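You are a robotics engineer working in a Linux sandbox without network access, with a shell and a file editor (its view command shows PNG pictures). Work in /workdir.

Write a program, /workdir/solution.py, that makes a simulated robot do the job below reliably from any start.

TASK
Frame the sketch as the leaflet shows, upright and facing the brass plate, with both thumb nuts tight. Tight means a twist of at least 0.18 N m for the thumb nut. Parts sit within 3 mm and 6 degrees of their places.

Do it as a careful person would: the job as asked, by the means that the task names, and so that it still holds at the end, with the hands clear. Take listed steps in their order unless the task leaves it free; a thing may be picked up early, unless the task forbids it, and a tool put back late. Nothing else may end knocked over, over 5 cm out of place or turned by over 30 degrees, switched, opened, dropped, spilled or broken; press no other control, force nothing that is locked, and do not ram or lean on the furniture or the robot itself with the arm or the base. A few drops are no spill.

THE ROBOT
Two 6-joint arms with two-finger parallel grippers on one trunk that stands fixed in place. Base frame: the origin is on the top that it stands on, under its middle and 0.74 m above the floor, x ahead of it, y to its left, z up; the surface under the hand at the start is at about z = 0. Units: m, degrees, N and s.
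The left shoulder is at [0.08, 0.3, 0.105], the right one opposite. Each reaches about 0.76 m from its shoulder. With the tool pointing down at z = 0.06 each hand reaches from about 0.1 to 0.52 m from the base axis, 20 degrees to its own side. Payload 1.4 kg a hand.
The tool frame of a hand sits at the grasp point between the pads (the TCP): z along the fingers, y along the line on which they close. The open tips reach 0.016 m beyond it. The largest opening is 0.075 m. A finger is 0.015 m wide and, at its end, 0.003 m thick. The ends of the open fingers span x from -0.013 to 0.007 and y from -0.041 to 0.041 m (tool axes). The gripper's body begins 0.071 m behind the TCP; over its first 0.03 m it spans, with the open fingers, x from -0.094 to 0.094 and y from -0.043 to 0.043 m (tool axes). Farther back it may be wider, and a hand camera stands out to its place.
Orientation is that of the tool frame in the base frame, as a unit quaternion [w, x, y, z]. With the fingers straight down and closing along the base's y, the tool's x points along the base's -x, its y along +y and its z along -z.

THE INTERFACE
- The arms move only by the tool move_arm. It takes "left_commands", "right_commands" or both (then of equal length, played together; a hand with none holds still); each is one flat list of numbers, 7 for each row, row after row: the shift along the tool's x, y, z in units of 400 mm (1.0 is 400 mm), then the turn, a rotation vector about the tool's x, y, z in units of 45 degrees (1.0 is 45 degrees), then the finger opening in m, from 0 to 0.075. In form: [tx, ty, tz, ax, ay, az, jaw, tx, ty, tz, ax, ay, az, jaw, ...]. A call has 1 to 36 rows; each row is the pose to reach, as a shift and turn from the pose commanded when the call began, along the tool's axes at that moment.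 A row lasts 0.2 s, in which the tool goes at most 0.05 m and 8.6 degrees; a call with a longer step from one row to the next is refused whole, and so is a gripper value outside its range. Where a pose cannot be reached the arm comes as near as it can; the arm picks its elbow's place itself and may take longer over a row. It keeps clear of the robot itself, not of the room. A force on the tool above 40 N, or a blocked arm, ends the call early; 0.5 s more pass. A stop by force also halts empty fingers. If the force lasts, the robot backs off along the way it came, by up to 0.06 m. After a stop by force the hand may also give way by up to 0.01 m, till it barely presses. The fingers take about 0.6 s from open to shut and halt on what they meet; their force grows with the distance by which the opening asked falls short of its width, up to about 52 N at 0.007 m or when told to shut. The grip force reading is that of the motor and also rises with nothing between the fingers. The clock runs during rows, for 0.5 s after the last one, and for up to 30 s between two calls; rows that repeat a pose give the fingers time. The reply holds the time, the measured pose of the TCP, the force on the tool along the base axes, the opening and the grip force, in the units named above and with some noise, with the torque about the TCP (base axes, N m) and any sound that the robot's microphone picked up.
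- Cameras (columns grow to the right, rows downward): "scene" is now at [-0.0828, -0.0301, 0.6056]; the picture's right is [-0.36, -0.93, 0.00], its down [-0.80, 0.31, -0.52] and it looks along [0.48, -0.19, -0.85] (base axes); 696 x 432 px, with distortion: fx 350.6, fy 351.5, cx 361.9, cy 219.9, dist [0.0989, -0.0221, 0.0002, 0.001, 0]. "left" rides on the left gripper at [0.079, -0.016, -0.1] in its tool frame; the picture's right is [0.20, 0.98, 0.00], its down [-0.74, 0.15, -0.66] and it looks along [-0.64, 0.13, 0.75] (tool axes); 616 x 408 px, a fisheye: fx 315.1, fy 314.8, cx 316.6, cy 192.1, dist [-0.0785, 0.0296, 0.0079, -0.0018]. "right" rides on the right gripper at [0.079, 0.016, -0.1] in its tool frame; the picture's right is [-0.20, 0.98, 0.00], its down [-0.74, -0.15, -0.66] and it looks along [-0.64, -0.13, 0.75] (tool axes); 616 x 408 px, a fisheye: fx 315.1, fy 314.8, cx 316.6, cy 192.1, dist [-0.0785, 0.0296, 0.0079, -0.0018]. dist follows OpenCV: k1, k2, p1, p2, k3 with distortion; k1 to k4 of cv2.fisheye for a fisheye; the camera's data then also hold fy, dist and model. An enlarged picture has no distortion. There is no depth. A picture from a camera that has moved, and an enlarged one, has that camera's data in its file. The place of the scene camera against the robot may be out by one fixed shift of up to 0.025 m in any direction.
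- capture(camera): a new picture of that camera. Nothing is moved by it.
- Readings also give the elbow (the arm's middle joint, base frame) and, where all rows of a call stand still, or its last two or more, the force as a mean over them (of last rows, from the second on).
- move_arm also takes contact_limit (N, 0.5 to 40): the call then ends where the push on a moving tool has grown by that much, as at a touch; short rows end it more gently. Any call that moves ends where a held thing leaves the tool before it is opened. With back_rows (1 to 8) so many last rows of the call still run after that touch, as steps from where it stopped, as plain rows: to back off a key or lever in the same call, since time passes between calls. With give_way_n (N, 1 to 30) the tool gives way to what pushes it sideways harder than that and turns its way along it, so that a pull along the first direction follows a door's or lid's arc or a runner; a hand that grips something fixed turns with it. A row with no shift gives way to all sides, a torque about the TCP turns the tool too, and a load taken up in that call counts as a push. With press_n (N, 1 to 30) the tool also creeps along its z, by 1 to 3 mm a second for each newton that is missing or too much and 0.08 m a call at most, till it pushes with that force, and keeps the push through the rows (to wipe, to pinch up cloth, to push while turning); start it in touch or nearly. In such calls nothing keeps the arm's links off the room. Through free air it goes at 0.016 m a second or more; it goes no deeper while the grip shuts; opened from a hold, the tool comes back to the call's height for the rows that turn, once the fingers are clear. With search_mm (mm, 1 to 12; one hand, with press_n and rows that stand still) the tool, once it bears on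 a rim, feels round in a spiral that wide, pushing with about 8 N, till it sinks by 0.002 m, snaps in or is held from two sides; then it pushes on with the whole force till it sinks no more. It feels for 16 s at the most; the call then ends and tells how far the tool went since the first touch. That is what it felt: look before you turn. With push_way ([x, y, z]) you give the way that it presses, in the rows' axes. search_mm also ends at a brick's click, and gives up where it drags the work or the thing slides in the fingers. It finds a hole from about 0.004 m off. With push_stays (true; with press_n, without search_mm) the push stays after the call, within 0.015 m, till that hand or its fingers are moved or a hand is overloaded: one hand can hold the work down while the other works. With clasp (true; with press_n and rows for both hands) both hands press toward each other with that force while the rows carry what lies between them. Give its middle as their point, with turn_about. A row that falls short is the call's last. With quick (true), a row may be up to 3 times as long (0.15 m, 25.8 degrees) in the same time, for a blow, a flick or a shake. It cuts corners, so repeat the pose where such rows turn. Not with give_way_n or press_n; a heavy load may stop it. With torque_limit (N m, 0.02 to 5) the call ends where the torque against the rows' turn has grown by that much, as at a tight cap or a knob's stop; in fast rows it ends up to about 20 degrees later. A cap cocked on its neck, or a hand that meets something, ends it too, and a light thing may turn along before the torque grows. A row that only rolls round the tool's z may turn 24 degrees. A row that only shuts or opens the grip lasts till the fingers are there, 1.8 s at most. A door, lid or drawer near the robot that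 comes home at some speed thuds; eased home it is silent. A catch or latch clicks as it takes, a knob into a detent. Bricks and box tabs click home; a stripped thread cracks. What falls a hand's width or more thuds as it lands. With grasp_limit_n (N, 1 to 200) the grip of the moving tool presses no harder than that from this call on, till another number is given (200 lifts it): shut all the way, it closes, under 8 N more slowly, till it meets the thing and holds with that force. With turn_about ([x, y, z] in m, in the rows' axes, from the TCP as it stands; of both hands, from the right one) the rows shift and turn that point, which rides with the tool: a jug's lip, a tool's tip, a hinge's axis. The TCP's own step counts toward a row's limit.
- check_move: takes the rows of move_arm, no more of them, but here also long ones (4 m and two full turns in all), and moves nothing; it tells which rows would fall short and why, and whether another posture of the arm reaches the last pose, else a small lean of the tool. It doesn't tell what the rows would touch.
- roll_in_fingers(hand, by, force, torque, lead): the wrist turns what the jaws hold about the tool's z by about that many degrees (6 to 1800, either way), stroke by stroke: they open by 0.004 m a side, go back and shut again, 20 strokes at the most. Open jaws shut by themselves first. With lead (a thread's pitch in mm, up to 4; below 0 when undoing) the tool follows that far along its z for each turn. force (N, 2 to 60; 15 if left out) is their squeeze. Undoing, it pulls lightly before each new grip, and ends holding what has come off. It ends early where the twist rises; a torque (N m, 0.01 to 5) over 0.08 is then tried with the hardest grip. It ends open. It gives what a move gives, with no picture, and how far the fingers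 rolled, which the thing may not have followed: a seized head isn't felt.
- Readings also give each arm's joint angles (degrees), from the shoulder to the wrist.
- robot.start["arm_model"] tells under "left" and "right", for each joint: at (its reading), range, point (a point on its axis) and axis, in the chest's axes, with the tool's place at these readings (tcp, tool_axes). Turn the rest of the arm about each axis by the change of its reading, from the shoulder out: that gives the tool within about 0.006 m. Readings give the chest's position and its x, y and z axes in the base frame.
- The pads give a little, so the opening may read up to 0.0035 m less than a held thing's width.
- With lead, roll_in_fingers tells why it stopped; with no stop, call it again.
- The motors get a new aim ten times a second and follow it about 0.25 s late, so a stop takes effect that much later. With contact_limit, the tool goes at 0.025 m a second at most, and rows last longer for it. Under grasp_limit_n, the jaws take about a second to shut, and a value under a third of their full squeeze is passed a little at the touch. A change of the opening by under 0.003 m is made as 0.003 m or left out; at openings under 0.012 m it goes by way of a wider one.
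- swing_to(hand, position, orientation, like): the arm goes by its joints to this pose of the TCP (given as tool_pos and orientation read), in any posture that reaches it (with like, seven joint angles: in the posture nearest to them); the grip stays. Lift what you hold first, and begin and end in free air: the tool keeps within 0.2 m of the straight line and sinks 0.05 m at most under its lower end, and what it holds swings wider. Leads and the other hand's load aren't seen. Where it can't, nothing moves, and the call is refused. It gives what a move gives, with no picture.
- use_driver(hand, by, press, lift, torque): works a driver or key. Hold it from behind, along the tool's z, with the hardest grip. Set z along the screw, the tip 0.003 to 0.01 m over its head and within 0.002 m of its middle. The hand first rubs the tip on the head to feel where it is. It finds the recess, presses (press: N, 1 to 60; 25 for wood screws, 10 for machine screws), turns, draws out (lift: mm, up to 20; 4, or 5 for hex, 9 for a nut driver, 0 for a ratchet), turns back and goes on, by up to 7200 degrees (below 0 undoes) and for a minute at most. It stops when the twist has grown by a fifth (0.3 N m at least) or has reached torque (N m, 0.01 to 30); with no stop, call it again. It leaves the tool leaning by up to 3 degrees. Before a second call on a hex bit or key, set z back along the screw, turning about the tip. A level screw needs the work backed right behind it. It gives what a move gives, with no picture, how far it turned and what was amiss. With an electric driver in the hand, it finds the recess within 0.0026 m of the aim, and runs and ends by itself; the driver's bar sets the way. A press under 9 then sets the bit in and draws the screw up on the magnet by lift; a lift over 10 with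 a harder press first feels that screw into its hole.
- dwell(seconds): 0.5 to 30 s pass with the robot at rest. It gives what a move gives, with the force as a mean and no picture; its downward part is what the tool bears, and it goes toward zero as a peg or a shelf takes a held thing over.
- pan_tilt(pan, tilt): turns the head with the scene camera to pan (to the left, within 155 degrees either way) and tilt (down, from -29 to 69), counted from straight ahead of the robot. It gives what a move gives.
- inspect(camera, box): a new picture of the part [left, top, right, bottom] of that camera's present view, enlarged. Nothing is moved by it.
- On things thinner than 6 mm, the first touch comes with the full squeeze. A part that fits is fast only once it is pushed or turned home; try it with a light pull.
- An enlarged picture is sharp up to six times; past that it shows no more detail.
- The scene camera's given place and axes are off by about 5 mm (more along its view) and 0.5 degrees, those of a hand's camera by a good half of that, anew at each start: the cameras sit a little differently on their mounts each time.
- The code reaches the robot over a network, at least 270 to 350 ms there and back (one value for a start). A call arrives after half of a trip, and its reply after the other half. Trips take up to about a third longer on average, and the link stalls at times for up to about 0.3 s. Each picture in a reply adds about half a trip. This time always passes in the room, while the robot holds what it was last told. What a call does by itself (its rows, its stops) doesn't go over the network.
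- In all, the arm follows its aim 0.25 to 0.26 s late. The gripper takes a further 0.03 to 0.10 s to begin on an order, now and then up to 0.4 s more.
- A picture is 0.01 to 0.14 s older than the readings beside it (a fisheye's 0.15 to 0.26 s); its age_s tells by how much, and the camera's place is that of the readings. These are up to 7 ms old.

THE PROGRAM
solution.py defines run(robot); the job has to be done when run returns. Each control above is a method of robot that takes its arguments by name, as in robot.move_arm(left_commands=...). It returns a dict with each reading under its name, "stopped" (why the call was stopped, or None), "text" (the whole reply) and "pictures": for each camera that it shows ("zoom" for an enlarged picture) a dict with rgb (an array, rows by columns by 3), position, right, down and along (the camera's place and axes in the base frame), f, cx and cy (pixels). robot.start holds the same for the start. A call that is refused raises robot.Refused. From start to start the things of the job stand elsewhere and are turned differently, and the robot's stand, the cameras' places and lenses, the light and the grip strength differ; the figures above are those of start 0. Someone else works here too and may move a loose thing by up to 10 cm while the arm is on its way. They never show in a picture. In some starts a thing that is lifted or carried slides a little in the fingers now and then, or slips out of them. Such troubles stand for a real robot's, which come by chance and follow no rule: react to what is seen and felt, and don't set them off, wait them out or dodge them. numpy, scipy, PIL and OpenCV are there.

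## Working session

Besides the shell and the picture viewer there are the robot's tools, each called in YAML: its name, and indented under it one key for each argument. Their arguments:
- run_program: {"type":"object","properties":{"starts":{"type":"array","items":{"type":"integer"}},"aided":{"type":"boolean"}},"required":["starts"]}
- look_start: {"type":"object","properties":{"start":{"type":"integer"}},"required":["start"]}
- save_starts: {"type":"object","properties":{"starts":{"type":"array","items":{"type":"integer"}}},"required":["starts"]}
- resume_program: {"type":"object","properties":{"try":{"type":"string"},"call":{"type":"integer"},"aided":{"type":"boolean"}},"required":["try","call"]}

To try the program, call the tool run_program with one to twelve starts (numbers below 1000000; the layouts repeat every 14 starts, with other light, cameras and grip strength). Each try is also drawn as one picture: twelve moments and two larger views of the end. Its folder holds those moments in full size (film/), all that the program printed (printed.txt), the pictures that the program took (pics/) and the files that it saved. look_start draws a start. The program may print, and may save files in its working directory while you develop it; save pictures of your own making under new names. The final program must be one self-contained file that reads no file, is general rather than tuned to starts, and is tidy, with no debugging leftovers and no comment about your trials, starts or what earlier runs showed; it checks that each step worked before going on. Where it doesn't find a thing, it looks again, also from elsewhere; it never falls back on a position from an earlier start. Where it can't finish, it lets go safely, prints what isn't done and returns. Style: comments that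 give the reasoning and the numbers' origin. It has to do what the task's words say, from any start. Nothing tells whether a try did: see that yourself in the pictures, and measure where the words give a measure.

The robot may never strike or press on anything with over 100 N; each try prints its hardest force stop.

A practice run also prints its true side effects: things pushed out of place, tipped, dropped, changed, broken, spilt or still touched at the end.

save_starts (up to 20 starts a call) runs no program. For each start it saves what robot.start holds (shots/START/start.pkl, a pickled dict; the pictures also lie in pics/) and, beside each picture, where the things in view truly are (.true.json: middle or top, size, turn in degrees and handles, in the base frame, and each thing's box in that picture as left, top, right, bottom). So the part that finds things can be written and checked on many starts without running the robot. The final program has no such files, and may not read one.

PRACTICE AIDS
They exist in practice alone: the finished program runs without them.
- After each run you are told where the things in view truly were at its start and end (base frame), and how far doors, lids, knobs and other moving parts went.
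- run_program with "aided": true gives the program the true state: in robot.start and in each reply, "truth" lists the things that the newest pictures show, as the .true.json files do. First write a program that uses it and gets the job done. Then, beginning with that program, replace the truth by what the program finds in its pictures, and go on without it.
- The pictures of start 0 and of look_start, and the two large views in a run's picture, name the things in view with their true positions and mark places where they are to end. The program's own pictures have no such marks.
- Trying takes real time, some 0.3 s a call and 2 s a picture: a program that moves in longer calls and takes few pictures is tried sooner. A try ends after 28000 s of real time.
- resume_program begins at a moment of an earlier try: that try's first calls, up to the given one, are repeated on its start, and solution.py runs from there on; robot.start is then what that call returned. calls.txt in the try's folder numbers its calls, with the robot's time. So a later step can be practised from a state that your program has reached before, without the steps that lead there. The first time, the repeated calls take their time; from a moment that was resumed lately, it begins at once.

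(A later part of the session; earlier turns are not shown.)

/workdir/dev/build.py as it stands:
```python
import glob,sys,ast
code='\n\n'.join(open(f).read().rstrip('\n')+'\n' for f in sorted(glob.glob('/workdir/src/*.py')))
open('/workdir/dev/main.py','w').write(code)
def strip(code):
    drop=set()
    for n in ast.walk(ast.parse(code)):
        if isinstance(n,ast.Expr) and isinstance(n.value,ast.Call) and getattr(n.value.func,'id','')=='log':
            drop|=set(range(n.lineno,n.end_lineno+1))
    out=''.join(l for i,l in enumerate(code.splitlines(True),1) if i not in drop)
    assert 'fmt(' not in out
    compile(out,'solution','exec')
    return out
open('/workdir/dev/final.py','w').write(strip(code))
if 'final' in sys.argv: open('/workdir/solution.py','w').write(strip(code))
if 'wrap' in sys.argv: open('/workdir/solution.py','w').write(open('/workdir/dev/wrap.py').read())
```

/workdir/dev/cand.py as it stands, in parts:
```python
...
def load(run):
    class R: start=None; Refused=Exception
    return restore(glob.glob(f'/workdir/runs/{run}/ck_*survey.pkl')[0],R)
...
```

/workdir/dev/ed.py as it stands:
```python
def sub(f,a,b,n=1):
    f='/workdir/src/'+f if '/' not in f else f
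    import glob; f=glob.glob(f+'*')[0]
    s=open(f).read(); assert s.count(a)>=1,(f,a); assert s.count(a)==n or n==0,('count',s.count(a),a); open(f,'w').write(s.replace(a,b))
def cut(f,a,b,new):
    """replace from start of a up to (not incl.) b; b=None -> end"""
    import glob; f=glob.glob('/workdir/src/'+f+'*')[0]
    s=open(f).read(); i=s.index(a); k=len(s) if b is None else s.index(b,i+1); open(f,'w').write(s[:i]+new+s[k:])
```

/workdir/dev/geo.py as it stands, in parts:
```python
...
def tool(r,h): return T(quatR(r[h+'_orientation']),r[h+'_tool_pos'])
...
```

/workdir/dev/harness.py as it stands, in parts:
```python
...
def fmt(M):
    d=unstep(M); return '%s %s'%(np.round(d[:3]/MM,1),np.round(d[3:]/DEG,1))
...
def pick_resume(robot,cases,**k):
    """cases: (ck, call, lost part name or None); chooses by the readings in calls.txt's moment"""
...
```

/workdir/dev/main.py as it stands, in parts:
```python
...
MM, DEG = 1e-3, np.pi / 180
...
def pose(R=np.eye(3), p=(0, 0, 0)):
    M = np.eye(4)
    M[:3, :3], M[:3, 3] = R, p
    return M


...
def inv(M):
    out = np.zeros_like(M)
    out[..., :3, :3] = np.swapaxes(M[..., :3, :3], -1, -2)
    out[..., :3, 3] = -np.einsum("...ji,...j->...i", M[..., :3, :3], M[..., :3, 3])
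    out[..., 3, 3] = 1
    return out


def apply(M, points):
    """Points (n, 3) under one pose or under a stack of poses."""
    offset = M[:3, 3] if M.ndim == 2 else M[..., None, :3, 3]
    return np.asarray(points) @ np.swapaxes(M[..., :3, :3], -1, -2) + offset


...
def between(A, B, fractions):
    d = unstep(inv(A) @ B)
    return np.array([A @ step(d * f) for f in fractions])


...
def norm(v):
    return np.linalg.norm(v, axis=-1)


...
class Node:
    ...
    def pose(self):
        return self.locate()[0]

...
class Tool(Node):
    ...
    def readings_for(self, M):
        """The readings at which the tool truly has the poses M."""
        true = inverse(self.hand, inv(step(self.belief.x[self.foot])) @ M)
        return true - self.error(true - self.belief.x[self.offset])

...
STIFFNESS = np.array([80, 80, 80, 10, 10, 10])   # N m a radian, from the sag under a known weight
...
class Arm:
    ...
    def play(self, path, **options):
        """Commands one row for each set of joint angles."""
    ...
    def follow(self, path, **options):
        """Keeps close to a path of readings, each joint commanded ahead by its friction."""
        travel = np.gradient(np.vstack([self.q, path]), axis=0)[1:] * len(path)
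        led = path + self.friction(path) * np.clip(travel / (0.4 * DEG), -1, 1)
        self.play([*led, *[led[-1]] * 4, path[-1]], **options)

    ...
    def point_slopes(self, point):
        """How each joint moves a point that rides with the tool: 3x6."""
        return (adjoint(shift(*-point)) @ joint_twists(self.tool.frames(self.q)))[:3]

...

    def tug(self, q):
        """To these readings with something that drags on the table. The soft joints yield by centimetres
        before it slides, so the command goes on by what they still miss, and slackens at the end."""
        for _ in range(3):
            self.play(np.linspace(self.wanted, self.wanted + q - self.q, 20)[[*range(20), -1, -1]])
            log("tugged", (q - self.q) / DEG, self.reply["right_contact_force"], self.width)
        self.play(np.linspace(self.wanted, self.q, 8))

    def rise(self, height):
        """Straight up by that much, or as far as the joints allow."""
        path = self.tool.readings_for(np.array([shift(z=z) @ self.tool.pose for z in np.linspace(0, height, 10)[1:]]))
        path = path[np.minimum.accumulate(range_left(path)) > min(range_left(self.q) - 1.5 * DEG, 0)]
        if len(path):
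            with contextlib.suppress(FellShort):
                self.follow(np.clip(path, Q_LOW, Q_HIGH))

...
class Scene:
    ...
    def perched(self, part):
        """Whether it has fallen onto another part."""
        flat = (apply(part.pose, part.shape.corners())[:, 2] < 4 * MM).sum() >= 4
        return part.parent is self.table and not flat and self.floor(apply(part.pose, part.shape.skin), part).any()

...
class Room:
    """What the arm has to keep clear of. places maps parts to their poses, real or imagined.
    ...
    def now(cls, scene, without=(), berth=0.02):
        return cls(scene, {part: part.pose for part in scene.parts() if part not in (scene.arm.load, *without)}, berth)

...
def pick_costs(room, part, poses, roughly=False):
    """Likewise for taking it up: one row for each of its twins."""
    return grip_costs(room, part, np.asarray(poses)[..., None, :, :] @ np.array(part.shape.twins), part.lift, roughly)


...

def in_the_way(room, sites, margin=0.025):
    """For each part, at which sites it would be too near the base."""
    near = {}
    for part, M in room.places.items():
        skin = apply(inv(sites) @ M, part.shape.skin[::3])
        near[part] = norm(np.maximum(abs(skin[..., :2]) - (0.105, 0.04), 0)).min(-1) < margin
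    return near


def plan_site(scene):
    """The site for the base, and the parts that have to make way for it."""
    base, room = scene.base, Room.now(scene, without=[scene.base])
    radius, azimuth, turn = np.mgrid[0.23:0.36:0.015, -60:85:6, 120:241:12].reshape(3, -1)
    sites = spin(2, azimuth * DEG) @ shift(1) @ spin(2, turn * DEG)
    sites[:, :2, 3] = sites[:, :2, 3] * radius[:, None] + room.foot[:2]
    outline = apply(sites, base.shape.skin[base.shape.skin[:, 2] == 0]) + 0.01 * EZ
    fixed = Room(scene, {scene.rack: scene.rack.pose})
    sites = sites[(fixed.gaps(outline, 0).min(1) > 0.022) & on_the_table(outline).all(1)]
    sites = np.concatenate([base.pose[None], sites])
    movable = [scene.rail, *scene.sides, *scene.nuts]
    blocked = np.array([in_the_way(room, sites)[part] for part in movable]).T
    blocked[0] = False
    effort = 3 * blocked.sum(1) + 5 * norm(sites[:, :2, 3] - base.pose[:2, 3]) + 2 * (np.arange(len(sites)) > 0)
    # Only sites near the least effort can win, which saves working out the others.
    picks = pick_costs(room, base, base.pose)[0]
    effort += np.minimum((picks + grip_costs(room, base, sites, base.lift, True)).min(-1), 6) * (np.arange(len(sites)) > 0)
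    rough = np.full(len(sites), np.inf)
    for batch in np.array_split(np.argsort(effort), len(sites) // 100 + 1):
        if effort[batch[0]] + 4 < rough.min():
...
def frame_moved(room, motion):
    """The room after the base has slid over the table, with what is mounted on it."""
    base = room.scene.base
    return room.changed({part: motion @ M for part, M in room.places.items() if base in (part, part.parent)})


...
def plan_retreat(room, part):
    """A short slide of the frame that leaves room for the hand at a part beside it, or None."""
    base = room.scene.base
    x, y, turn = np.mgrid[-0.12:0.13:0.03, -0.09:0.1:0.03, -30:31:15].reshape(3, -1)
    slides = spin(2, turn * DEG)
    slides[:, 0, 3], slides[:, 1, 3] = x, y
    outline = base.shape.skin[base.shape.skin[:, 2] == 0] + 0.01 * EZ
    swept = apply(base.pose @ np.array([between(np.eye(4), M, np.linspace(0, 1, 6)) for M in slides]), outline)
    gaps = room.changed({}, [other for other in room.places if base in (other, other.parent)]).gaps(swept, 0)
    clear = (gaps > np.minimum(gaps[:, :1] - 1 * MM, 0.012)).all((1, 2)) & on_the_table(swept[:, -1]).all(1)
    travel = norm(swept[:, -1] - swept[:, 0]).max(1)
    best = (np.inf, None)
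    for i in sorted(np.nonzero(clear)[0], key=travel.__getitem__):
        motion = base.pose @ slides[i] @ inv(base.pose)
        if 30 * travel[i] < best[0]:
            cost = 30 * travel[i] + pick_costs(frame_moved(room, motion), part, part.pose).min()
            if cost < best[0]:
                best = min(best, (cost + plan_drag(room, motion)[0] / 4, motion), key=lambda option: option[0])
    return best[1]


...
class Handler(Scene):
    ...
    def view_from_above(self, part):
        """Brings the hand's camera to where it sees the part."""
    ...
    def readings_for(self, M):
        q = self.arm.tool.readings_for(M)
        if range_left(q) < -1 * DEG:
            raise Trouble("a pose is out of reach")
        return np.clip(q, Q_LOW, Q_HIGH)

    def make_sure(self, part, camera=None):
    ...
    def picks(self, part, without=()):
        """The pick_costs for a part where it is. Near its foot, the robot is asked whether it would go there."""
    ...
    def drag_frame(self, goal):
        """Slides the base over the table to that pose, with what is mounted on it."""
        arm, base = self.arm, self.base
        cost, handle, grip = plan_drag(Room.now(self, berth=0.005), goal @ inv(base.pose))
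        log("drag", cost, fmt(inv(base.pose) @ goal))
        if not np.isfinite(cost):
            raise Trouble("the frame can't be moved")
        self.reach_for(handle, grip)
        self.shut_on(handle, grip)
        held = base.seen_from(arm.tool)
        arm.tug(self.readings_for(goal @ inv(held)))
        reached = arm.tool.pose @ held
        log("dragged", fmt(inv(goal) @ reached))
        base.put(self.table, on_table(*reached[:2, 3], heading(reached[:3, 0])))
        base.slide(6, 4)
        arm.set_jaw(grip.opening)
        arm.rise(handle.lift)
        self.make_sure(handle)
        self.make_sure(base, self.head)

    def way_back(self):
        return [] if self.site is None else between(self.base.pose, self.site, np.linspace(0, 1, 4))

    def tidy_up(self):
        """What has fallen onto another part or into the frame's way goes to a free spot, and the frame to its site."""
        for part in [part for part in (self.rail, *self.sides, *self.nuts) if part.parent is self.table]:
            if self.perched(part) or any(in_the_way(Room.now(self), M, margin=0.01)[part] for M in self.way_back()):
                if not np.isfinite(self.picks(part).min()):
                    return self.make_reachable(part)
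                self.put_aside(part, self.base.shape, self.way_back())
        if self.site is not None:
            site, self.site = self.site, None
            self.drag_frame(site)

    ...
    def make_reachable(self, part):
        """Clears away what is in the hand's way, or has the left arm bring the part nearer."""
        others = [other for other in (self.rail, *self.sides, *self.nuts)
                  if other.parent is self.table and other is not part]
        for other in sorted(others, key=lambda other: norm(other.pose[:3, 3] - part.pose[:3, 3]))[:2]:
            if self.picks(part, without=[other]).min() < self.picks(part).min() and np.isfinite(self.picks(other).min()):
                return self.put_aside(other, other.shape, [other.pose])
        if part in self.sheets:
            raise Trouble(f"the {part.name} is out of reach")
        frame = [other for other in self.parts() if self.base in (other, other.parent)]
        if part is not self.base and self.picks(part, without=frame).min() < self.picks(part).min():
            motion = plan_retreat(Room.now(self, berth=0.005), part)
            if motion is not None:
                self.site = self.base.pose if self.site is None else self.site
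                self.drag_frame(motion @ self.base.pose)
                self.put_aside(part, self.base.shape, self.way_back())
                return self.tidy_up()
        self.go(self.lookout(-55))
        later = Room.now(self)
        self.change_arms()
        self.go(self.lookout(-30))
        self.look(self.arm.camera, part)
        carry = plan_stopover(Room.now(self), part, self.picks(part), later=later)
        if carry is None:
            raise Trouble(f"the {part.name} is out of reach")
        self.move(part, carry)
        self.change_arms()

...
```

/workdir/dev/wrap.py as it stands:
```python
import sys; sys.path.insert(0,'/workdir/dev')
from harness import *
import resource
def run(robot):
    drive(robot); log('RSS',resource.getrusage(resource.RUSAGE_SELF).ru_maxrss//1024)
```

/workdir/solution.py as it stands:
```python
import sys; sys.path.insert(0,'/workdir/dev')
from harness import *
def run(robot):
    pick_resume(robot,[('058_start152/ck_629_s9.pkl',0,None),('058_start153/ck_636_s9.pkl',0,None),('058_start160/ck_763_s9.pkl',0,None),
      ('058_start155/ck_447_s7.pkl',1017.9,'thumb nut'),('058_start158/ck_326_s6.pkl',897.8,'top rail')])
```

```bash
cd /workdir && grep -vE "see |turned|settled|watched|WIDER| nut \[" runs/060_start152/log.txt | cut -c1-190 | head -70; grep -E "see " runs/060_start152/log.txt | cut -c1-150 | head -24
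```

```text
[0 0s] cwd /workdir/runs/060_start152
[629 0s] STEP second thumb nut
[631 2s] asked thumb nut 0 0 inf
[631 11s] plan inf [ 0.  0. 20.] [  0. 165.   0.] None
[632 13s] asked thumb nut 1 1 6.820825807600648
[632 13s] asked thumb nut 0 0 inf
[632 16s] drag 2.4144438913130264 [-60.   0.   0.] [-0.  0.  0.]
[635 20s] down [2.1 0.5 0.6] [0.3 0.2 0.1]
[637 22s] width 0.0351 57.8
[638 27s] tugged [ 2.19  2.02  0.36 -9.81 -6.33  1.74] [-0.1, -17.4, 9.7] 0.0351
[639 31s] tugged [-0.08  0.56  0.73 -7.47 -5.76 -0.66] [-0.4, -17.6, 17.9] 0.0351
[640 35s] tugged [-1.03 -2.28 -0.53  7.99  4.87 -1.06] [1.1, -8.2, 5.9] 0.0351
[641 37s] dragged [-40.9   2.5   7.8] [-0.2  6.3  1.9]
[646 40s] asked thumb nut 1 1 6.831929844527374
[650 47s] down [ 2.3 -1.  -0.1] [-0.1  0.1 -0.2]
[652 49s] width 0.0244 57.9
[657 57s] on spot [ 1.5 -0.5 -0.2] [ 0.  -0.8  0.1]
[660 63s]   confirm right thumb nut True [ 306.8 -464.3    0. ] [0. 0. 0.] rests 3 e536/q0.95/s0/c1.00 e131/q0.62/s9/c1.00 e110/q0.59/s4/c0.98 e76/q0.58/s5/c1.00
[661 64s] drag 2.402497770666467 [89.9 -5.3  0.5] [ 0.1  0.  -0.2]
[665 68s] down [1.  0.1 0.7] [ 0.1  0.1 -0.2]
[667 70s] width 0.0352 58.4
[668 75s] tugged [-0.59 -0.74  0.09  1.77  0.69 -1.06] [2.1, 4.6, -0.3] 0.0351
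[669 79s] tugged [ 0.28 -0.24 -0.05  0.72  0.92  0.24] [2.4, 3.4, 0.8] 0.0351
[670 83s] tugged [ 0.23  0.22 -0.15  0.18  0.58  0.25] [2.5, 2.4, 0.6] 0.0351
[671 85s] dragged [-3.   0.   2.3] [0.1 0.9 0.1]
[677 88s] asked thumb nut 2 2 0.8502513783414873
[677 88s] plan 2.9241269911162835 [ 0.  0. 20.] [  0. 165.   0.] None
[681 92s] TROUBLE the thumb nut isn't where it was
[699 109s]   confirm scene thumb nut True [ 256. -512.    0.] [ 0.  0. 45.] rests 3 e94/q0.86/s0/c1.00 e66/q0.70/s0/c1.00 e24/q0.61/s1/c1.00 e21/q0.60/s2/c1.00
[706 110s] asked thumb nut 7 7 0.8510451542656153
[706 110s] plan 2.9943646498467382 [ 0.  0. 20.] [  0. 165.   0.] None
[710 113s] down [ 0.8 -0.5  1.6] [0.2 0.3 0. ]
[712 115s] width 0.0248 58.0
[723 132s] before [-0.93  0.4   5.09]
[724 133s] dipped [-1.53 -0.73 -5.75] [-1.5 -0.7 -5.7] [1.2 1.9 0.1]
[725 135s]   seen [-0.73 -0.07 -6.72] [-0.7 -0.1 -6.7] [1.2 0.5 0.4]
[728 137s] nut on [ 79.   -0.2 138.3] [-0.1 -0.1 -0. ]
[728 137s] CHECKPOINT s10
[728 137s] STEP tightening it
[730 139s] stroke 165
[863 296s] seated [True, True] [ 0.2 -0.1  0.2] [0.1 0.1 0.1]
[863 296s] CHECKPOINT s11
[863 296s] DONE
[630 1s]    see scene base True n253 q0.93 s0 c0.74 [-0. -0.  0.] [-0.  0. -0.]
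[631 1s]    see scene rack True n367 q0.97 s0 c1.00 [ 0.  0. -0.] [-0.  0.  0.]
[634 19s]    see right side True n130 q0.95 s0 c1.00 [-0.1  0.9  0.4] [0.2 0.  0. ]
[636 20s]    see right side True n120 q0.93 s1 c1.00 [0.2 0.6 0.1] [ 0.1 -0.  -0.1]
[644 39s]    see right side True n159 q0.78 s4 c1.00 [10.6  0.5  0.6] [ 0.2  0.1 -1.8]
[645 40s]    see scene base True n263 q0.95 s1 c0.76 [1.  0.6 0. ] [ 0. -0. -0.]
[648 46s]    see right thumb nut True n164 q0.93 s1 c1.00 [ 0.1 -1.4 -0.1] [-0.1  0.  -0.1]
[651 48s]    see right thumb nut True n162 q0.95 s1 c1.00 [ 0.1 -0.3  0.6] [ 0.1 -0.1  0.6]
[654 51s]    see right thumb nut True n131 q0.96 s0 c0.93 [ 0.1  0.2 -0.2] [ 0.3 -0.1  0. ]
[656 55s]    see right thumb nut True n133 q0.97 s0 c0.97 [-0.1  0.   0. ] [ 0.1 -0.   0. ]
[661 64s]    see right thumb nut True n167 q0.86 s4 c1.00 [-0.1  0.1 -0.1] [-0.   0.   3.7]
[664 67s]    see right side True n211 q0.96 s3 c1.00 [-1.4 -0.4  1. ] [0.2 0.2 0.4]
[666 69s]    see right side True n124 q0.94 s3 c1.00 [-0.1  1.6  0.6] [ 0.2  0.1 -0.2]
[674 87s]    see right side True n178 q0.87 s0 c1.00 [ 1.6 -1.5 -0.5] [-0.1 -0.1 -0.1]
[675 88s]    see scene base True n266 q0.94 s9 c0.73 [-0.1  2.4  0. ] [-0.   0.  -1.5]
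[680 91s]    see right thumb nut False n134 q0.22 s16 c0.00 [7.6 0.7 8.4] [ 0.6 -0.8 -0.1]
[681 92s]    see right thumb nut False n70 q0.15 s41 c0.00 [14.1 32.5  3.6] [-0.4 -0.2 -0.3]
[684 94s]    see scene base True n259 q0.95 s0 c0.72 [-0.  0.  0.] [-0.  0. -0.]
[685 95s]    see scene rack True n396 q0.96 s0 c1.00 [-0.  0.  0.] [-0.  0.  0.]
[688 97s]    see scene base True n132 q0.93 s0 c0.58 [ 0. -0. -0.] [-0. -0.  0.]
[688 97s]    see scene rack True n174 q0.79 s0 c1.00 [ 0. -0. -0.] [-0. -0.  0.]
[689 99s]    see right base True n147 q0.96 s0 c0.47 [0.1 1.1 0.5] [ 0.   0.1 -0.2]
[689 99s]    see right rack True n254 q0.98 s0 c1.00 [0.2 0.2 0.1] [ 0.  0. -0.]
[691 100s]    see right base True n169 q0.83 s3 c0.41 [-0.7 -1.5  0. ] [-0.  -0.   0.3]
```

resume_program:
  try: "058_start155"
  call: 528
  aided: true

```text
start 155: the program ran to its end; ended at 2171 s after 434 calls; force stops 0; side effects: none; picture: runs/061_start155/film.png
truly, at the start (base frame, m): frame base middle [0.252, -0.126, 0.073], turned -91.0 degrees; frame side middle [0.225, -0.462, 0.051], turned -70.0 degrees; frame side middle [0.159, -0.19, 0.051], turned 119.0 degrees; ball and cone sketch middle [0.41, -0.13, 0.053], turned -90.0 degrees; window mount middle [0.37, -0.13, 0.053], turned -90.0 degrees; acrylic pane middle [0.33, -0.13, 0.053], turned -90.0 degrees; top rail middle [0.246, 0.094, 0.007], turned 103.0 degrees; thumb nut middle [0.428, -0.281, 0.009], turned -163.0 degrees; thumb nut middle [0.285, -0.401, 0.009], turned -113.0 degrees; manikin chest middle [0.351, 0.31, 0.05], turned -90.0 degrees; manikin forearm middle [0.281, 0.277, 0.052], turned -90.0 degrees; manikin forearm middle [0.281, 0.347, 0.052], turned -90.0 degrees; sheet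 rack middle [0.368, -0.13, 0.012], turned -90.0 degrees; manikin thigh middle [0.351, 0.425, 0.05], turned -90.0 degrees; peg board middle [0.283, 0.35, 0.021], turned -90.0 degrees; manikin shin middle [0.288, 0.425, 0.05], turned -90.0 degrees
truly, at the end (base frame, m): frame base middle [0.245, -0.12, 0.073], turned -89.0 degrees; frame side middle [0.244, -0.044, 0.067], turned 91.0 degrees; frame side middle [0.246, -0.196, 0.067], turned -90.0 degrees; ball and cone sketch middle [0.256, -0.12, 0.068], turned -89.0 degrees; window mount middle [0.245, -0.12, 0.068], turned -89.0 degrees; acrylic pane middle [0.234, -0.12, 0.068], turned -89.0 degrees; top rail middle [0.245, -0.121, 0.125], turned 90.0 degrees; thumb nut middle [0.246, -0.199, 0.141], turned -113.0 degrees; thumb nut middle [0.244, -0.041, 0.141], turned -38.0 degrees; manikin chest middle [0.351, 0.31, 0.05], turned -90.0 degrees; manikin forearm middle [0.281, 0.277, 0.052], turned -90.0 degrees; manikin forearm middle [0.281, 0.347, 0.052], turned -90.0 degrees; manikin thigh middle [0.351, 0.425, 0.05], turned -90.0 degrees; peg board middle [0.283, 0.35, 0.021], turned -90.0 degrees; manikin shin middle [0.288, 0.425, 0.05], turned -90.0 degrees; manikin upper arm middle [0.213, 0.313, 0.033], turned -90.0 degrees
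```

resume_program:
  try: "058_start158"
  call: 424
  aided: true

```text
start 158: the program ran to its end; ended at 1899 s after 508 calls; force stops 0; side effects: none; picture: runs/062_start158/film.png
truly, at the start (base frame, m): frame base middle [0.195, -0.215, 0.073], turned -91.0 degrees; frame side middle [0.004, -0.403, 0.051], turned -155.0 degrees; frame side middle [0.42, -0.218, 0.051], turned -141.0 degrees; ball and cone sketch middle [0.368, -0.342, 0.053], turned -89.0 degrees; window mount middle [0.328, -0.343, 0.053], turned -89.0 degrees; acrylic pane middle [0.288, -0.343, 0.053], turned -89.0 degrees; top rail middle [0.319, -0.024, 0.007], turned -65.0 degrees; thumb nut middle [0.282, -0.489, 0.009], turned 106.0 degrees; manikin thigh middle [0.351, 0.325, 0.05], turned -90.0 degrees; manikin chest middle [0.351, 0.21, 0.05], turned -90.0 degrees; manikin shin middle [0.288, 0.325, 0.05], turned -90.0 degrees; sheet rack middle [0.325, -0.343, 0.012], turned -89.0 degrees; manikin forearm middle [0.281, 0.247, 0.052], turned -90.0 degrees; peg board middle [0.283, 0.25, 0.021], turned -90.0 degrees; manikin forearm middle [0.281, 0.177, 0.052], turned -90.0 degrees; framing leaflet middle [0.589, -0.28, 0.133], turned -90.0 degrees
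truly, at the end (base frame, m): frame base middle [0.166, -0.031, 0.073], turned -89.0 degrees; frame side middle [0.167, -0.107, 0.067], turned -90.0 degrees; frame side middle [0.165, 0.045, 0.067], turned 92.0 degrees; ball and cone sketch middle [0.177, -0.03, 0.068], turned -89.0 degrees; window mount middle [0.166, -0.03, 0.068], turned -89.0 degrees; acrylic pane middle [0.155, -0.031, 0.068], turned -89.0 degrees; top rail middle [0.166, -0.031, 0.125], turned -89.0 degrees; thumb nut middle [0.164, 0.048, 0.141], turned -158.0 degrees; thumb nut middle [0.167, -0.11, 0.141], turned 93.0 degrees; manikin forearm middle [0.281, 0.247, 0.052], turned -90.0 degrees; manikin shin middle [0.288, 0.325, 0.05], turned -90.0 degrees; manikin thigh middle [0.351, 0.325, 0.05], turned -90.0 degrees; manikin chest middle [0.351, 0.21, 0.05], turned -90.0 degrees; manikin forearm middle [0.281, 0.177, 0.052], turned -90.0 degrees; manikin upper arm middle [0.213, 0.213, 0.033], turned -90.0 degrees; peg board middle [0.283, 0.25, 0.021], turned -90.0 degrees
```

```bash
cd /workdir && grep -hE "drag|tugged|TROUBLE|DONE" runs/061_start155/log.txt runs/062_start158/log.txt | cut -c1-190
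```

```text
[485 316s] drag 2.249456243874454 [-30. -30.   0.] [-0.  0.  0.]
[491 324s] tugged [ 1.79 -0.57  1.28  0.38 -1.91 -0.12] [3.4, -9.0, 2.8] 0.0352
[492 326s] tugged [ 0.25  0.91  0.48  1.01 -2.   -1.42] [4.8, -7.1, 5.0] 0.0352
[493 328s] tugged [ 0.04  0.87  0.47  0.94 -1.79 -1.43] [2.9, -10.0, 8.3] 0.0352
[494 330s] dragged [ 8.2 14.1 -1.7] [ 1.8 -1.9 -2. ]
[504 340s] TROUBLE the thumb nut isn't where it was
[524 370s] drag 2.1429424176445906 [-60. -30.  -0.] [-0.  0. -0.]
[531 379s] tugged [ 1.54  1.63  0.39 -5.55 -6.27  1.3 ] [2.8, -10.1, 6.0] 0.0352
[532 382s] tugged [ 0.74  0.96  0.62 -4.96 -5.97  0.2 ] [2.7, -16.9, 14.6] 0.0352
[533 385s] tugged [-1.04 -1.25  0.22  2.56  1.42 -0.79] [2.0, -10.1, 10.1] 0.0352
[534 386s] dragged [-14.2  -0.4   1.7] [-0.1  1.6  0.7]
[554 410s] drag 2.1494717870706475 [92.7 44.7  0.4] [-0.1 -0.   5.9]
[560 417s] tugged [-1.2   0.15 -0.23  0.14  2.02  0.36] [-3.2, 6.6, -2.2] 0.0352
[561 420s] tugged [ 0.04  0.12 -0.14 -0.23  2.16  0.67] [-3.7, 6.0, -2.1] 0.0352
[562 423s] tugged [ 0.1   0.04 -0.04 -0.26  1.39  0.56] [-2.7, 5.0, -1.9] 0.0352
[563 424s] dragged [-8.3 -4.7  3.4] [-0.4  1.7  1. ]
[880 780s] DONE
[833 716s] DONE
```

```bash
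cd /workdir && python - <<'E'
import sys; sys.path.insert(0,'dev')
from ed import *
cut('50',"    def tug(","    def rise(",'''    def tug(self, M):
        """Takes the tool to the pose M with something that drags on the table. Left to themselves, the soft joints
        would yield so as to press that down, so they get the lead of a level pull, which grows until it is enough."""
        for newtons in (4, 6, 8, 11):
            way = (M - self.tool.pose)[:3, 3] * (1, 1, 0)
            if norm(way) > 6 * MM:
                path = self.tool.readings_for(between(self.tool.pose, M, np.linspace(0, 1, 20)))
                self.follow(path + newtons * way / norm(way) @ self.point_slopes(M[:3, 3]) / STIFFNESS)
                log("tugged", (M - self.tool.pose)[:3, 3] / MM, self.reply["right_contact_force"], self.width)
                self.play([self.q] * 3)

''')
sub('80',"arm.tug(self.readings_for(goal @ inv(held)))","arm.tug(goal @ inv(held))")
E
python dev/build.py && python dev/lint.py
```

```text
(no output)
```

resume_program:
  try: "058_start152"
  call: 629
  aided: true

```text
start 152: the program ran to its end; ended at 1953 s after 262 calls; force stops 0; side effects: none; picture: runs/063_start152/film.png
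truly, at the start (base frame, m): frame base middle [0.201, -0.204, 0.073], turned -89.0 degrees; frame side middle [0.221, -0.051, 0.051], turned 113.0 degrees; frame side middle [0.108, -0.141, 0.051], turned -176.0 degrees; ball and cone sketch middle [0.377, -0.148, 0.053], turned -93.0 degrees; window mount middle [0.337, -0.147, 0.053], turned -93.0 degrees; acrylic pane middle [0.297, -0.145, 0.053], turned -93.0 degrees; top rail middle [0.168, 0.085, 0.007], turned 21.0 degrees; thumb nut middle [0.356, -0.273, 0.009], turned -49.0 degrees; thumb nut middle [0.26, -0.418, 0.009], turned 142.0 degrees; manikin chest middle [0.301, 0.26, 0.05], turned -90.0 degrees; manikin thigh middle [0.301, 0.375, 0.05], turned -90.0 degrees; manikin forearm middle [0.231, 0.297, 0.052], turned -90.0 degrees; manikin shin middle [0.238, 0.375, 0.05], turned -90.0 degrees; manikin forearm middle [0.231, 0.227, 0.052], turned -90.0 degrees; sheet rack middle [0.335, -0.147, 0.012], turned -93.0 degrees; peg board middle [0.233, 0.3, 0.021], turned -90.0 degrees
truly, at the end (base frame, m): frame base middle [0.208, -0.078, 0.073], turned -90.0 degrees; frame side middle [0.209, -0.002, 0.067], turned 91.0 degrees; frame side middle [0.207, -0.154, 0.067], turned -90.0 degrees; ball and cone sketch middle [0.219, -0.077, 0.068], turned -91.0 degrees; window mount middle [0.208, -0.077, 0.068], turned -91.0 degrees; acrylic pane middle [0.198, -0.077, 0.068], turned -91.0 degrees; top rail middle [0.208, -0.078, 0.125], turned 90.0 degrees; thumb nut middle [0.208, -0.157, 0.141], turned 107.0 degrees; thumb nut middle [0.209, 0.001, 0.141], turned -25.0 degrees; manikin chest middle [0.301, 0.26, 0.05], turned -90.0 degrees; manikin thigh middle [0.301, 0.375, 0.05], turned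 -90.0 degrees; manikin forearm middle [0.231, 0.297, 0.052], turned -90.0 degrees; manikin shin middle [0.238, 0.375, 0.05], turned -90.0 degrees; manikin forearm middle [0.231, 0.227, 0.052], turned -90.0 degrees; peg board middle [0.233, 0.3, 0.021], turned -90.0 degrees; manikin leaflet middle [0.519, 0.49, 0.133], turned -90.0 degrees
```

resume_program:
  try: "058_start155"
  call: 528
  aided: true

```text
start 155: the program ran to its end; ended at 1729 s after 239 calls; force stops 0; side effects: none; picture: runs/064_start155/film.png
truly, at the start (base frame, m): frame base middle [0.252, -0.126, 0.073], turned -91.0 degrees; frame side middle [0.225, -0.462, 0.051], turned -70.0 degrees; frame side middle [0.159, -0.19, 0.051], turned 119.0 degrees; ball and cone sketch middle [0.41, -0.13, 0.053], turned -90.0 degrees; window mount middle [0.37, -0.13, 0.053], turned -90.0 degrees; acrylic pane middle [0.33, -0.13, 0.053], turned -90.0 degrees; top rail middle [0.246, 0.094, 0.007], turned 103.0 degrees; thumb nut middle [0.428, -0.281, 0.009], turned -163.0 degrees; thumb nut middle [0.285, -0.401, 0.009], turned -113.0 degrees; manikin chest middle [0.351, 0.31, 0.05], turned -90.0 degrees; manikin forearm middle [0.281, 0.277, 0.052], turned -90.0 degrees; manikin forearm middle [0.281, 0.347, 0.052], turned -90.0 degrees; sheet rack middle [0.368, -0.13, 0.012], turned -90.0 degrees; manikin thigh middle [0.351, 0.425, 0.05], turned -90.0 degrees; peg board middle [0.283, 0.35, 0.021], turned -90.0 degrees; manikin shin middle [0.288, 0.425, 0.05], turned -90.0 degrees
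truly, at the end (base frame, m): frame base middle [0.252, -0.125, 0.073], turned -91.0 degrees; frame side middle [0.252, -0.049, 0.067], turned 90.0 degrees; frame side middle [0.25, -0.201, 0.067], turned -92.0 degrees; ball and cone sketch middle [0.263, -0.125, 0.068], turned -91.0 degrees; window mount middle [0.252, -0.125, 0.068], turned -91.0 degrees; acrylic pane middle [0.24, -0.125, 0.068], turned -91.0 degrees; top rail middle [0.251, -0.126, 0.125], turned 89.0 degrees; thumb nut middle [0.253, -0.046, 0.141], turned -109.0 degrees; thumb nut middle [0.303, -0.186, 0.025], turned -63.0 degrees; manikin shin middle [0.288, 0.425, 0.05], turned -90.0 degrees; manikin stand middle [0.25, 0.54, 0.086], turned -90.0 degrees; manikin thigh middle [0.351, 0.425, 0.05], turned -90.0 degrees; manikin forearm middle [0.281, 0.347, 0.052], turned -90.0 degrees; manikin upper arm middle [0.213, 0.313, 0.033], turned -90.0 degrees; manikin shin middle [0.288, 0.655, 0.05], turned -90.0 degrees; sheet rack middle [0.369, -0.13, 0.012], turned -90.0 degrees
```

```bash
cd /workdir && grep -hE "drag|tugged|TROUBLE|DONE|UNFIN|CRASH" runs/063_start152/log.txt runs/064_start155/log.txt | cut -c1-190; grep -vE "see |turned|settled|watched|WIDER| nut \[" runs/064_start155/log.txt | cut -c1-190 | head -30
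```

```text
[632 17s] drag 2.4144437307456137 [-60.  -0.  -0.] [0. 0. 0.]
[638 33s] tugged [ 5.92 14.59 -0.61] [0.2, -7.4, 4.6] 0.0351
[640 40s] tugged [ 3.87 12.46 -0.83] [-2.1, -8.1, 3.0] 0.0351
[642 47s] tugged [ 1.57  7.69 -0.85] [-3.7, -8.4, 2.0] 0.0351
[644 54s] tugged [ -7.85 -19.13  -1.95] [0.3, -3.3, -5.7] 0.0351
[645 55s] dragged [-22.9   8.6   5.5] [1.8 3.4 1.4]
[664 86s] drag 2.3745688355918366 [77.  -9.8  0.5] [ 0.1  0.  -0.5]
[671 100s] tugged [ 0.5  -3.16  0.79] [0.5, 6.9, -0.7] 0.0351
[672 101s] dragged [-8.3 -0.7  2.2] [0.2 1.6 0.9]
[682 110s] TROUBLE the thumb nut isn't where it was
[715 140s] TROUBLE stopped in row 11 (right hand): the held thing left the tool; the commanded pose is now the measured one
[890 413s] DONE
[635 298s] TROUBLE the thumb nut is out of reach
[642 312s] TROUBLE the thumb nut is out of reach
[649 328s] TROUBLE the thumb nut is out of reach
[656 348s] TROUBLE the thumb nut is out of reach
[663 367s] TROUBLE the thumb nut is out of reach
[670 386s] TROUBLE the thumb nut is out of reach
[677 406s] TROUBLE the thumb nut is out of reach
[684 426s] TROUBLE the thumb nut is out of reach
[684 426s] UNFINISHED too many setbacks
[0 0s] cwd /workdir/runs/064_start155
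[447 0s] STEP first thumb nut
[465 15s]   confirm scene thumb nut False [ 420. -280.    0.] [ 0.  0. 45.] rests 3 
[465 15s]   confirm scene thumb nut False [ 420. -280.    0.] [ 0.  0. 45.] rests 3 
[465 16s]   confirm scene thumb nut False [ 420. -280.    0.] [ 0.  0. 45.] rests 3 
[467 20s]   confirm right thumb nut True [ 420. -280.    0.] [ 0.  0. 45.] rests 3 e391/q0.92/s0/c1.00 e219/q0.69/s0/c1.00 e157/q0.66/s1/c1.00 e137/q0.63/s1/c1.00
[467 21s]   confirm scene thumb nut False [ 300. -176.    0.] [ 0.  0. 45.] rests 3 
[469 29s]   confirm right thumb nut True [ 300. -176.    0.] [ 0.  0. 45.] rests 3 e118/q0.69/s9/c0.94 e90/q0.73/s5/c0.54 e88/q0.73/s6/c0.80 e83/q0.65/s4/c0.46
[469 29s] asked thumb nut 0 0 1.6178978681242513
[469 29s] asked thumb nut 0 0 inf
[469 29s] asked thumb nut 0 0 1.6178978681242513
[469 29s] plan 4.362434982790258 [ 0.  0. 20.] [  0. 155.   0.] None
[472 33s] down [-0.7  1.   0.9] [-0.1 -0.2 -0.2]
[474 35s] width 0.0242 54.1
[487 61s] before [-0.06  0.47  5.23]
[488 64s] dipped [-0.3  -0.96 -6.17] [-0.3 -1.  -6.2] [ 0.7  1.1 -0.1]
[490 67s]   seen [-0.37 -0.14 -6.51] [-0.4 -0.1 -6.5] [ 0.8  0.2 -0.1]
[493 70s] nut on [-79.   -0.  138.1] [ 0.1 -0.  -0. ]
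[493 70s] CHECKPOINT s8
[493 70s] STEP tightening it
[495 71s] stroke 165
[626 279s] seated [True, True] [0.2 0.8 1.2] [-0.1 -0.   0. ]
[626 279s] CHECKPOINT s9
[626 279s] STEP second thumb nut
[628 281s] asked thumb nut 0 0 inf
[628 287s] plan inf [ 0.  0. 20.] [  0. 165.   0.] None
[628 287s] asked thumb nut 0 0 inf
[628 287s] asked thumb nut 0 0 inf
[635 296s] asked thumb nut 0 0 inf
[635 298s] TROUBLE the thumb nut is out of reach
```

```bash
cd /workdir && cd dev && python - <<'E'
from harness import *
import glob
j=pickle.load(open(glob.glob('/workdir/runs/064_start155/ck_*_s9.pkl')[0],'rb'))[1]
print(fmt(j.base.pose), [fmt(n.pose) for n in j.nuts], fmt(j.rack.pose), [j.perched(n) for n in j.nuts])
for n in j.nuts: print(apply(n.pose,n.shape.middle)/MM, n.pose[:3,2])
print(j.rack.shape.size,j.base.shape.size)
E
cd ..; ls runs/064_start155/ov | grep -E "^046[59]"; grep -hE "confirm" runs/061_start155/log.txt | cut -c1-190; cat dev/v
```

```text
[ 242.2 -123.2    0.1] [  0.4  -0.5 -90.7] ['[242.7 -44.2 133.2] [  0.3  -0.4 -90.7]', '[ 293.7 -190.3   13. ] [-18.3  88.6  18.3]'] [ 358.5 -128.1   -0.1] [  0.1  -0.  -89.9] [False, False]
[242.62 -44.2  142.17] [-0.01  0.    1.  ]
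[ 301.96 -186.76   13.  ] [ 0.92  0.4  -0.  ]
[0.16 0.11 0.02] [0.21 0.08 0.02]
0465_14_right_base.jpg
0465_15_right_rack.jpg
0469_17_cf_right_thumbnut.jpg
[465 280s]   confirm scene thumb nut False [ 420. -280.    0.] [ 0.  0. 45.] rests 3 
[465 280s]   confirm scene thumb nut False [ 420. -280.    0.] [ 0.  0. 45.] rests 3 
[465 280s]   confirm scene thumb nut False [ 420. -280.    0.] [ 0.  0. 45.] rests 3 
[467 286s]   confirm right thumb nut True [ 420. -280.    0.] [ 0.  0. 45.] rests 3 e379/q0.91/s1/c1.00 e178/q0.66/s1/c1.00 e134/q0.65/s0/c1.00 e134/q0.64/s1/c1.00
[467 286s]   confirm scene thumb nut False [ 300. -176.    0.] [ 0.  0. 45.] rests 3 
[469 295s]   confirm right thumb nut False [ 300. -176.    0.] [ 0.  0. 45.] rests 3 e117/q0.68/s5/c0.43 e107/q0.67/s9/c0.55 e84/q0.69/s11/c1.00 e76/q0.65/s5/c0.77
[482 305s]   confirm scene thumb nut False [ 300. -180.    0.] [ 0.  0. 45.] rests 3 
[482 305s]   confirm scene thumb nut False [ 300. -180.    0.] [ 0.  0. 45.] rests 3 
[484 313s]   confirm right thumb nut True [ 300. -180.    0.] [ 0.  0. 45.] rests 3 e126/q0.65/s3/c0.97 e72/q0.62/s1/c0.99 e65/q0.61/s2/c1.00 e47/q0.60/s3/c0.98
[521 352s]   confirm scene thumb nut False [ 292. -184.    0.] [ 0.  0. 45.] rests 3 
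[521 353s]   confirm scene thumb nut False [ 292. -184.    0.] [ 0.  0. 45.] rests 3 
[523 364s]   confirm right thumb nut True [ 292. -184.    0.] [ 0.  0. 45.] rests 3 e352/q0.87/s1/c0.93 e111/q0.67/s29/c0.89 e-37/q0.51/s11/c0.90 e-50/q0.50/s2/c0.92
[553 408s]   confirm right thumb nut True [ 344.2 -387.7    0. ] [0. 0. 0.] rests 3 e579/q0.96/s0/c1.00 e154/q0.64/s7/c1.00 e114/q0.60/s11/c1.00 e109/q0.59/s9/c1.00
#!/usr/bin/env python
# montage of overlay files matching patterns in a run: v RUN cols size pat...
import sys,glob,cv2; sys.path.insert(0,'/workdir/dev')
from viz import sheet
r=sorted(glob.glob('/workdir/runs/'+sys.argv[1]+'*'))[-1]; cols=int(sys.argv[2]); w=int(sys.argv[3]); ims=[]
for p in sys.argv[4:]:
    for f in sorted(glob.glob(r+'/ov/'+p+'*') or glob.glob(r+'/'+p+'*.png')or glob.glob(r+'/'+p+'*.jpg')):
        im=cv2.imread(f)[:,:,::-1].copy(); cv2.putText(im,f.split('/')[-1][:-4],(4,18),0,.6,(255,255,0),2); ims.append(im)
sheet(ims[-cols*4:],'/tmp/a.png',cols,w,int(w*.8)); print(len(ims))
```

```bash
cd /workdir && python - <<'E'
import sys; sys.path.insert(0,'dev')
from ed import *
sub('50',"(4, 6, 8, 11)","(4, 6, 8, 10)")
sub('50',"if norm(way) > 6 * MM:","if norm(way) > 0.01:")
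cut('70',"def in_the_way(","def plan_site(",'''def gap_to_base(part, sites):
    """How far the part is from the base's outline, with the base at these sites."""
    skin = apply(inv(sites) @ part.pose, part.shape.skin[::3])
    return norm(np.maximum(abs(skin[..., :2]) - (0.105, 0.04), 0)).min(-1)


''')
sub('70',"[in_the_way(room, sites)[part] for part in movable]","[gap_to_base(part, sites) < 0.025 for part in movable]")
sub('70','''            cost = 30 * travel[i] + pick_costs(frame_moved(room, motion), part, part.pose).min()
''','''            # What leans on the base will come to lie otherwise; then all that can be done is to leave it room.
            blind = 50 - 500 * min(gap_to_base(part, motion @ base.pose), 0.06)
            cost = 30 * travel[i] + min(pick_costs(frame_moved(room, motion), part, part.pose).min(), blind)
''')
sub('80',"any(in_the_way(Room.now(self), M, margin=0.01)[part] for M in self.way_back())","any(gap_to_base(part, M) < 0.01 for M in self.way_back())")
sub('80','''        if part is not self.base and self.picks(part, without=frame).min() < self.picks(part).min():
''','''        leans = gap_to_base(part, self.base.pose) < 0.012
        if part is not self.base and (leans or self.picks(part, without=frame).min() < self.picks(part).min()):
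''')
sub('80','''                self.drag_frame(motion @ self.base.pose)
''','''                self.drag_frame(motion @ self.base.pose)
                if leans and self.view_from_above(part):
                    self.make_sure(part)
''')
E
grep -n "in_the_way" src/* dev/*.py | grep -v "main\|final\|solution_047"; python dev/build.py && python dev/lint.py; ls runs/064_start155/*.pkl; tail -3 runs/064_start155/calls.txt; grep -c . runs/064_start155/calls.txt
```

```text
runs/064_start155/cases.pkl
runs/064_start155/ck_493_s8.pkl
runs/064_start155/ck_626_s9.pkl
765 1717.2 s move_arm
766 1725.3 s move_arm
767 1729.2 s move_arm
767
```

```bash
cd /workdir && cat > solution.py <<'E'
import sys; sys.path.insert(0,'/workdir/dev')
from harness import *
def run(robot):
    pick_resume(robot,[('064_start155/ck_626_s9.pkl',0,None)])
E
sed -n 704,709p runs/064_start155/calls.txt
```

```text
704 1484.5 s move_arm
705 1484.8 s inspect
706 1485.5 s inspect
707 1486.3 s inspect
708 1487.0 s inspect
709 1487.7 s inspect
```

resume_program:
  try: "064_start155"
  call: 707
  aided: true

```text
start 155: the program ran to its end; ended at 2130 s after 245 calls; force stops 0; side effects: none; picture: runs/065_start155/film.png
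truly, at the start (base frame, m): frame base middle [0.252, -0.126, 0.073], turned -91.0 degrees; frame side middle [0.225, -0.462, 0.051], turned -70.0 degrees; frame side middle [0.159, -0.19, 0.051], turned 119.0 degrees; ball and cone sketch middle [0.41, -0.13, 0.053], turned -90.0 degrees; window mount middle [0.37, -0.13, 0.053], turned -90.0 degrees; acrylic pane middle [0.33, -0.13, 0.053], turned -90.0 degrees; top rail middle [0.246, 0.094, 0.007], turned 103.0 degrees; thumb nut middle [0.428, -0.281, 0.009], turned -163.0 degrees; thumb nut middle [0.285, -0.401, 0.009], turned -113.0 degrees; manikin chest middle [0.351, 0.31, 0.05], turned -90.0 degrees; manikin forearm middle [0.281, 0.277, 0.052], turned -90.0 degrees; manikin forearm middle [0.281, 0.347, 0.052], turned -90.0 degrees; sheet rack middle [0.368, -0.13, 0.012], turned -90.0 degrees; manikin thigh middle [0.351, 0.425, 0.05], turned -90.0 degrees; peg board middle [0.283, 0.35, 0.021], turned -90.0 degrees; manikin shin middle [0.288, 0.425, 0.05], turned -90.0 degrees
truly, at the end (base frame, m): frame base middle [0.242, -0.129, 0.073], turned -86.0 degrees; frame side middle [0.236, -0.054, 0.067], turned 95.0 degrees; frame side middle [0.247, -0.205, 0.067], turned -87.0 degrees; ball and cone sketch middle [0.253, -0.128, 0.068], turned -86.0 degrees; window mount middle [0.242, -0.129, 0.068], turned -86.0 degrees; acrylic pane middle [0.231, -0.13, 0.068], turned -86.0 degrees; top rail middle [0.242, -0.13, 0.125], turned 94.0 degrees; thumb nut middle [0.236, -0.051, 0.141], turned -104.0 degrees; thumb nut middle [0.247, -0.208, 0.141], turned -13.0 degrees; manikin chest middle [0.351, 0.31, 0.05], turned -90.0 degrees; manikin forearm middle [0.281, 0.277, 0.052], turned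 -90.0 degrees; manikin forearm middle [0.281, 0.347, 0.052], turned -90.0 degrees; manikin thigh middle [0.351, 0.425, 0.05], turned -90.0 degrees; peg board middle [0.283, 0.35, 0.021], turned -90.0 degrees; manikin shin middle [0.288, 0.425, 0.05], turned -90.0 degrees; manikin upper arm middle [0.213, 0.313, 0.033], turned -90.0 degrees
```

```bash
cd /workdir && grep -vE "see |turned|settled|watched|WIDER| nut \[" runs/065_start155/log.txt | cut -c1-190 | head -70
```

```text
[0 223s] cwd /workdir/runs/065_start155
[626 223s] STEP second thumb nut
[628 224s] asked thumb nut 0 0 inf
[628 233s] plan inf [ 0.  0. 20.] [  0. 165.   0.] None
[628 235s] drag 1.916122205395264 [  0. -60.  -0.] [-0.  0. -0.]
[631 239s] down [ 0.1 -2.  -0.8] [ 0.4 -0.3 -0.4]
[633 241s] width 0.0352 54.4
[634 248s] tugged [-11.69   2.61  -1.53] [5.6, -1.8, -0.1] 0.0352
[636 255s] tugged [-4.73  1.87 -0.62] [5.0, 1.2, 0.5] 0.0352
[637 257s] dragged [ 2.8 14.2  0.9] [ 1.  -0.1 -3.3]
[644 264s] TROUBLE the thumb nut isn't where it was
[662 283s]   confirm scene thumb nut True [ 296. -184.    0.] [ 0.  0. 45.] rests 3 e18/q0.64/s12/c0.99 e4/q0.57/s5/c1.00 e-2/q0.54/s3/c1.00 e-5/q0.52/s0/c1.00
[662 283s] asked thumb nut 0 0 6.667034251080874
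[662 283s] asked thumb nut 0 0 6.667034251080874
[667 291s] down [-2.8 -0.9  0.9] [ 0.  -0.3 -0. ]
[669 293s] width 0.0244 53.9
[674 301s] on spot [-0.6 -3.5  4.6] [-0.5 -1.1 -0.6]
[677 307s]   confirm right thumb nut False [ 356.6 -304.9    0. ] [0. 0. 0.] rests 3 e403/q0.86/s2/c0.18 e-9/q0.53/s1/c0.39 e-22/q0.52/s1/c0.41 e-38/q0.52/s1/c0.32
[677 307s] TROUBLE the thumb nut has rolled away
[694 319s]   confirm scene thumb nut False [ 352. -304.    0.] [ 0.  0. 45.] rests 3 
[694 320s]   confirm scene thumb nut False [ 352. -304.    0.] [ 0.  0. 45.] rests 3 
[696 325s]   confirm right thumb nut True [ 352. -304.    0.] [ 0.  0. 45.] rests 3 e369/q0.90/s0/c1.00 e193/q0.67/s0/c1.00 e177/q0.67/s1/c1.00 e147/q0.70/s0/c1.00
[696 326s] drag 1.8958115281980519 [-7.1 43.5  0.1] [ 0.5 -0.1  5.7]
[701 331s] down [ 0.1 -1.1 -1.4] [ 0.5 -0.3 -0.1]
[703 333s] width 0.0352 53.6
[704 339s] tugged [15.01  5.46 -1.54] [-6.8, 0.8, 2.2] 0.0352
[706 347s] tugged [ 1.88  4.38 -0.2 ] [-3.2, -5.0, 0.7] 0.0352
[707 349s] dragged [ 6.  -6.8 -1. ] [ 0.  -0.9  2.5]
[712 353s] asked thumb nut 1 1 0.8585260074800085
[712 353s] plan 3.5548361228407 [ 0.  0. 20.] [  0. 165.   0.] None
[717 358s] down [-1.   3.3  0. ] [-0.6  0.1  0.4]
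[719 360s] width 0.0242 54.5
[731 381s] before [-0.29  1.27  4.41]
[732 383s] dipped [ 0.03 -0.08 -5.74] [ 0.  -0.1 -5.7] [1.1 1.7 0.2]
[734 385s]   seen [-0.04 -0.31 -6.02] [-0.  -0.3 -6. ] [1.  1.8 0.1]
[737 388s] nut on [ 79.2   0.1 137.8] [-0.1  0.1 -0. ]
[737 388s] CHECKPOINT s10
[737 388s] STEP tightening it
[739 389s] stroke 165
[869 574s] seated [True, True] [0.1 0.3 0.6] [-0.1 -0.1  0. ]
[869 574s] CHECKPOINT s11
[869 574s] DONE
```

```bash
cd /workdir && for f in runs/04[0-9]*/log.txt runs/05[0-6]*/log.txt runs/03[0-9]*/log.txt; do awk -v f=$f '/ STEP /{s=$0; sub(/.*STEP /,"",s)} /TROUBLE.*(left the tool|in the fingers)/{print f, s}' $f; done 2>/dev/null | sed 's/runs\///; s/\/log.txt//' | sort | uniq -c; ls -d runs/04[0-9]* runs/05[0-6]* | wc -l; grep -h "Trouble\|trying" runs/047*/printed.txt
```

```text
      1 041_start3 second thumb nut
      1 041_start3 top rail
      1 041_start4 first thumb nut
      1 041_start4 second thumb nut
      4 042_start11 pane
      8 042_start9 base
      1 048_start105 top rail
      1 048_start107 base
      1 048_start107 second side
      1 051_start107 base
      1 051_start107 pane
      2 051_start117 second thumb nut
      1 053_start125 first thumb nut
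      1 053_start125 second thumb nut
      1 053_start131 first side
      1 056_start135 base
      1 056_start135 top rail
      1 056_start138 base
      6 056_start142 base
72
the fingers didn't get down to the side; trying again
```

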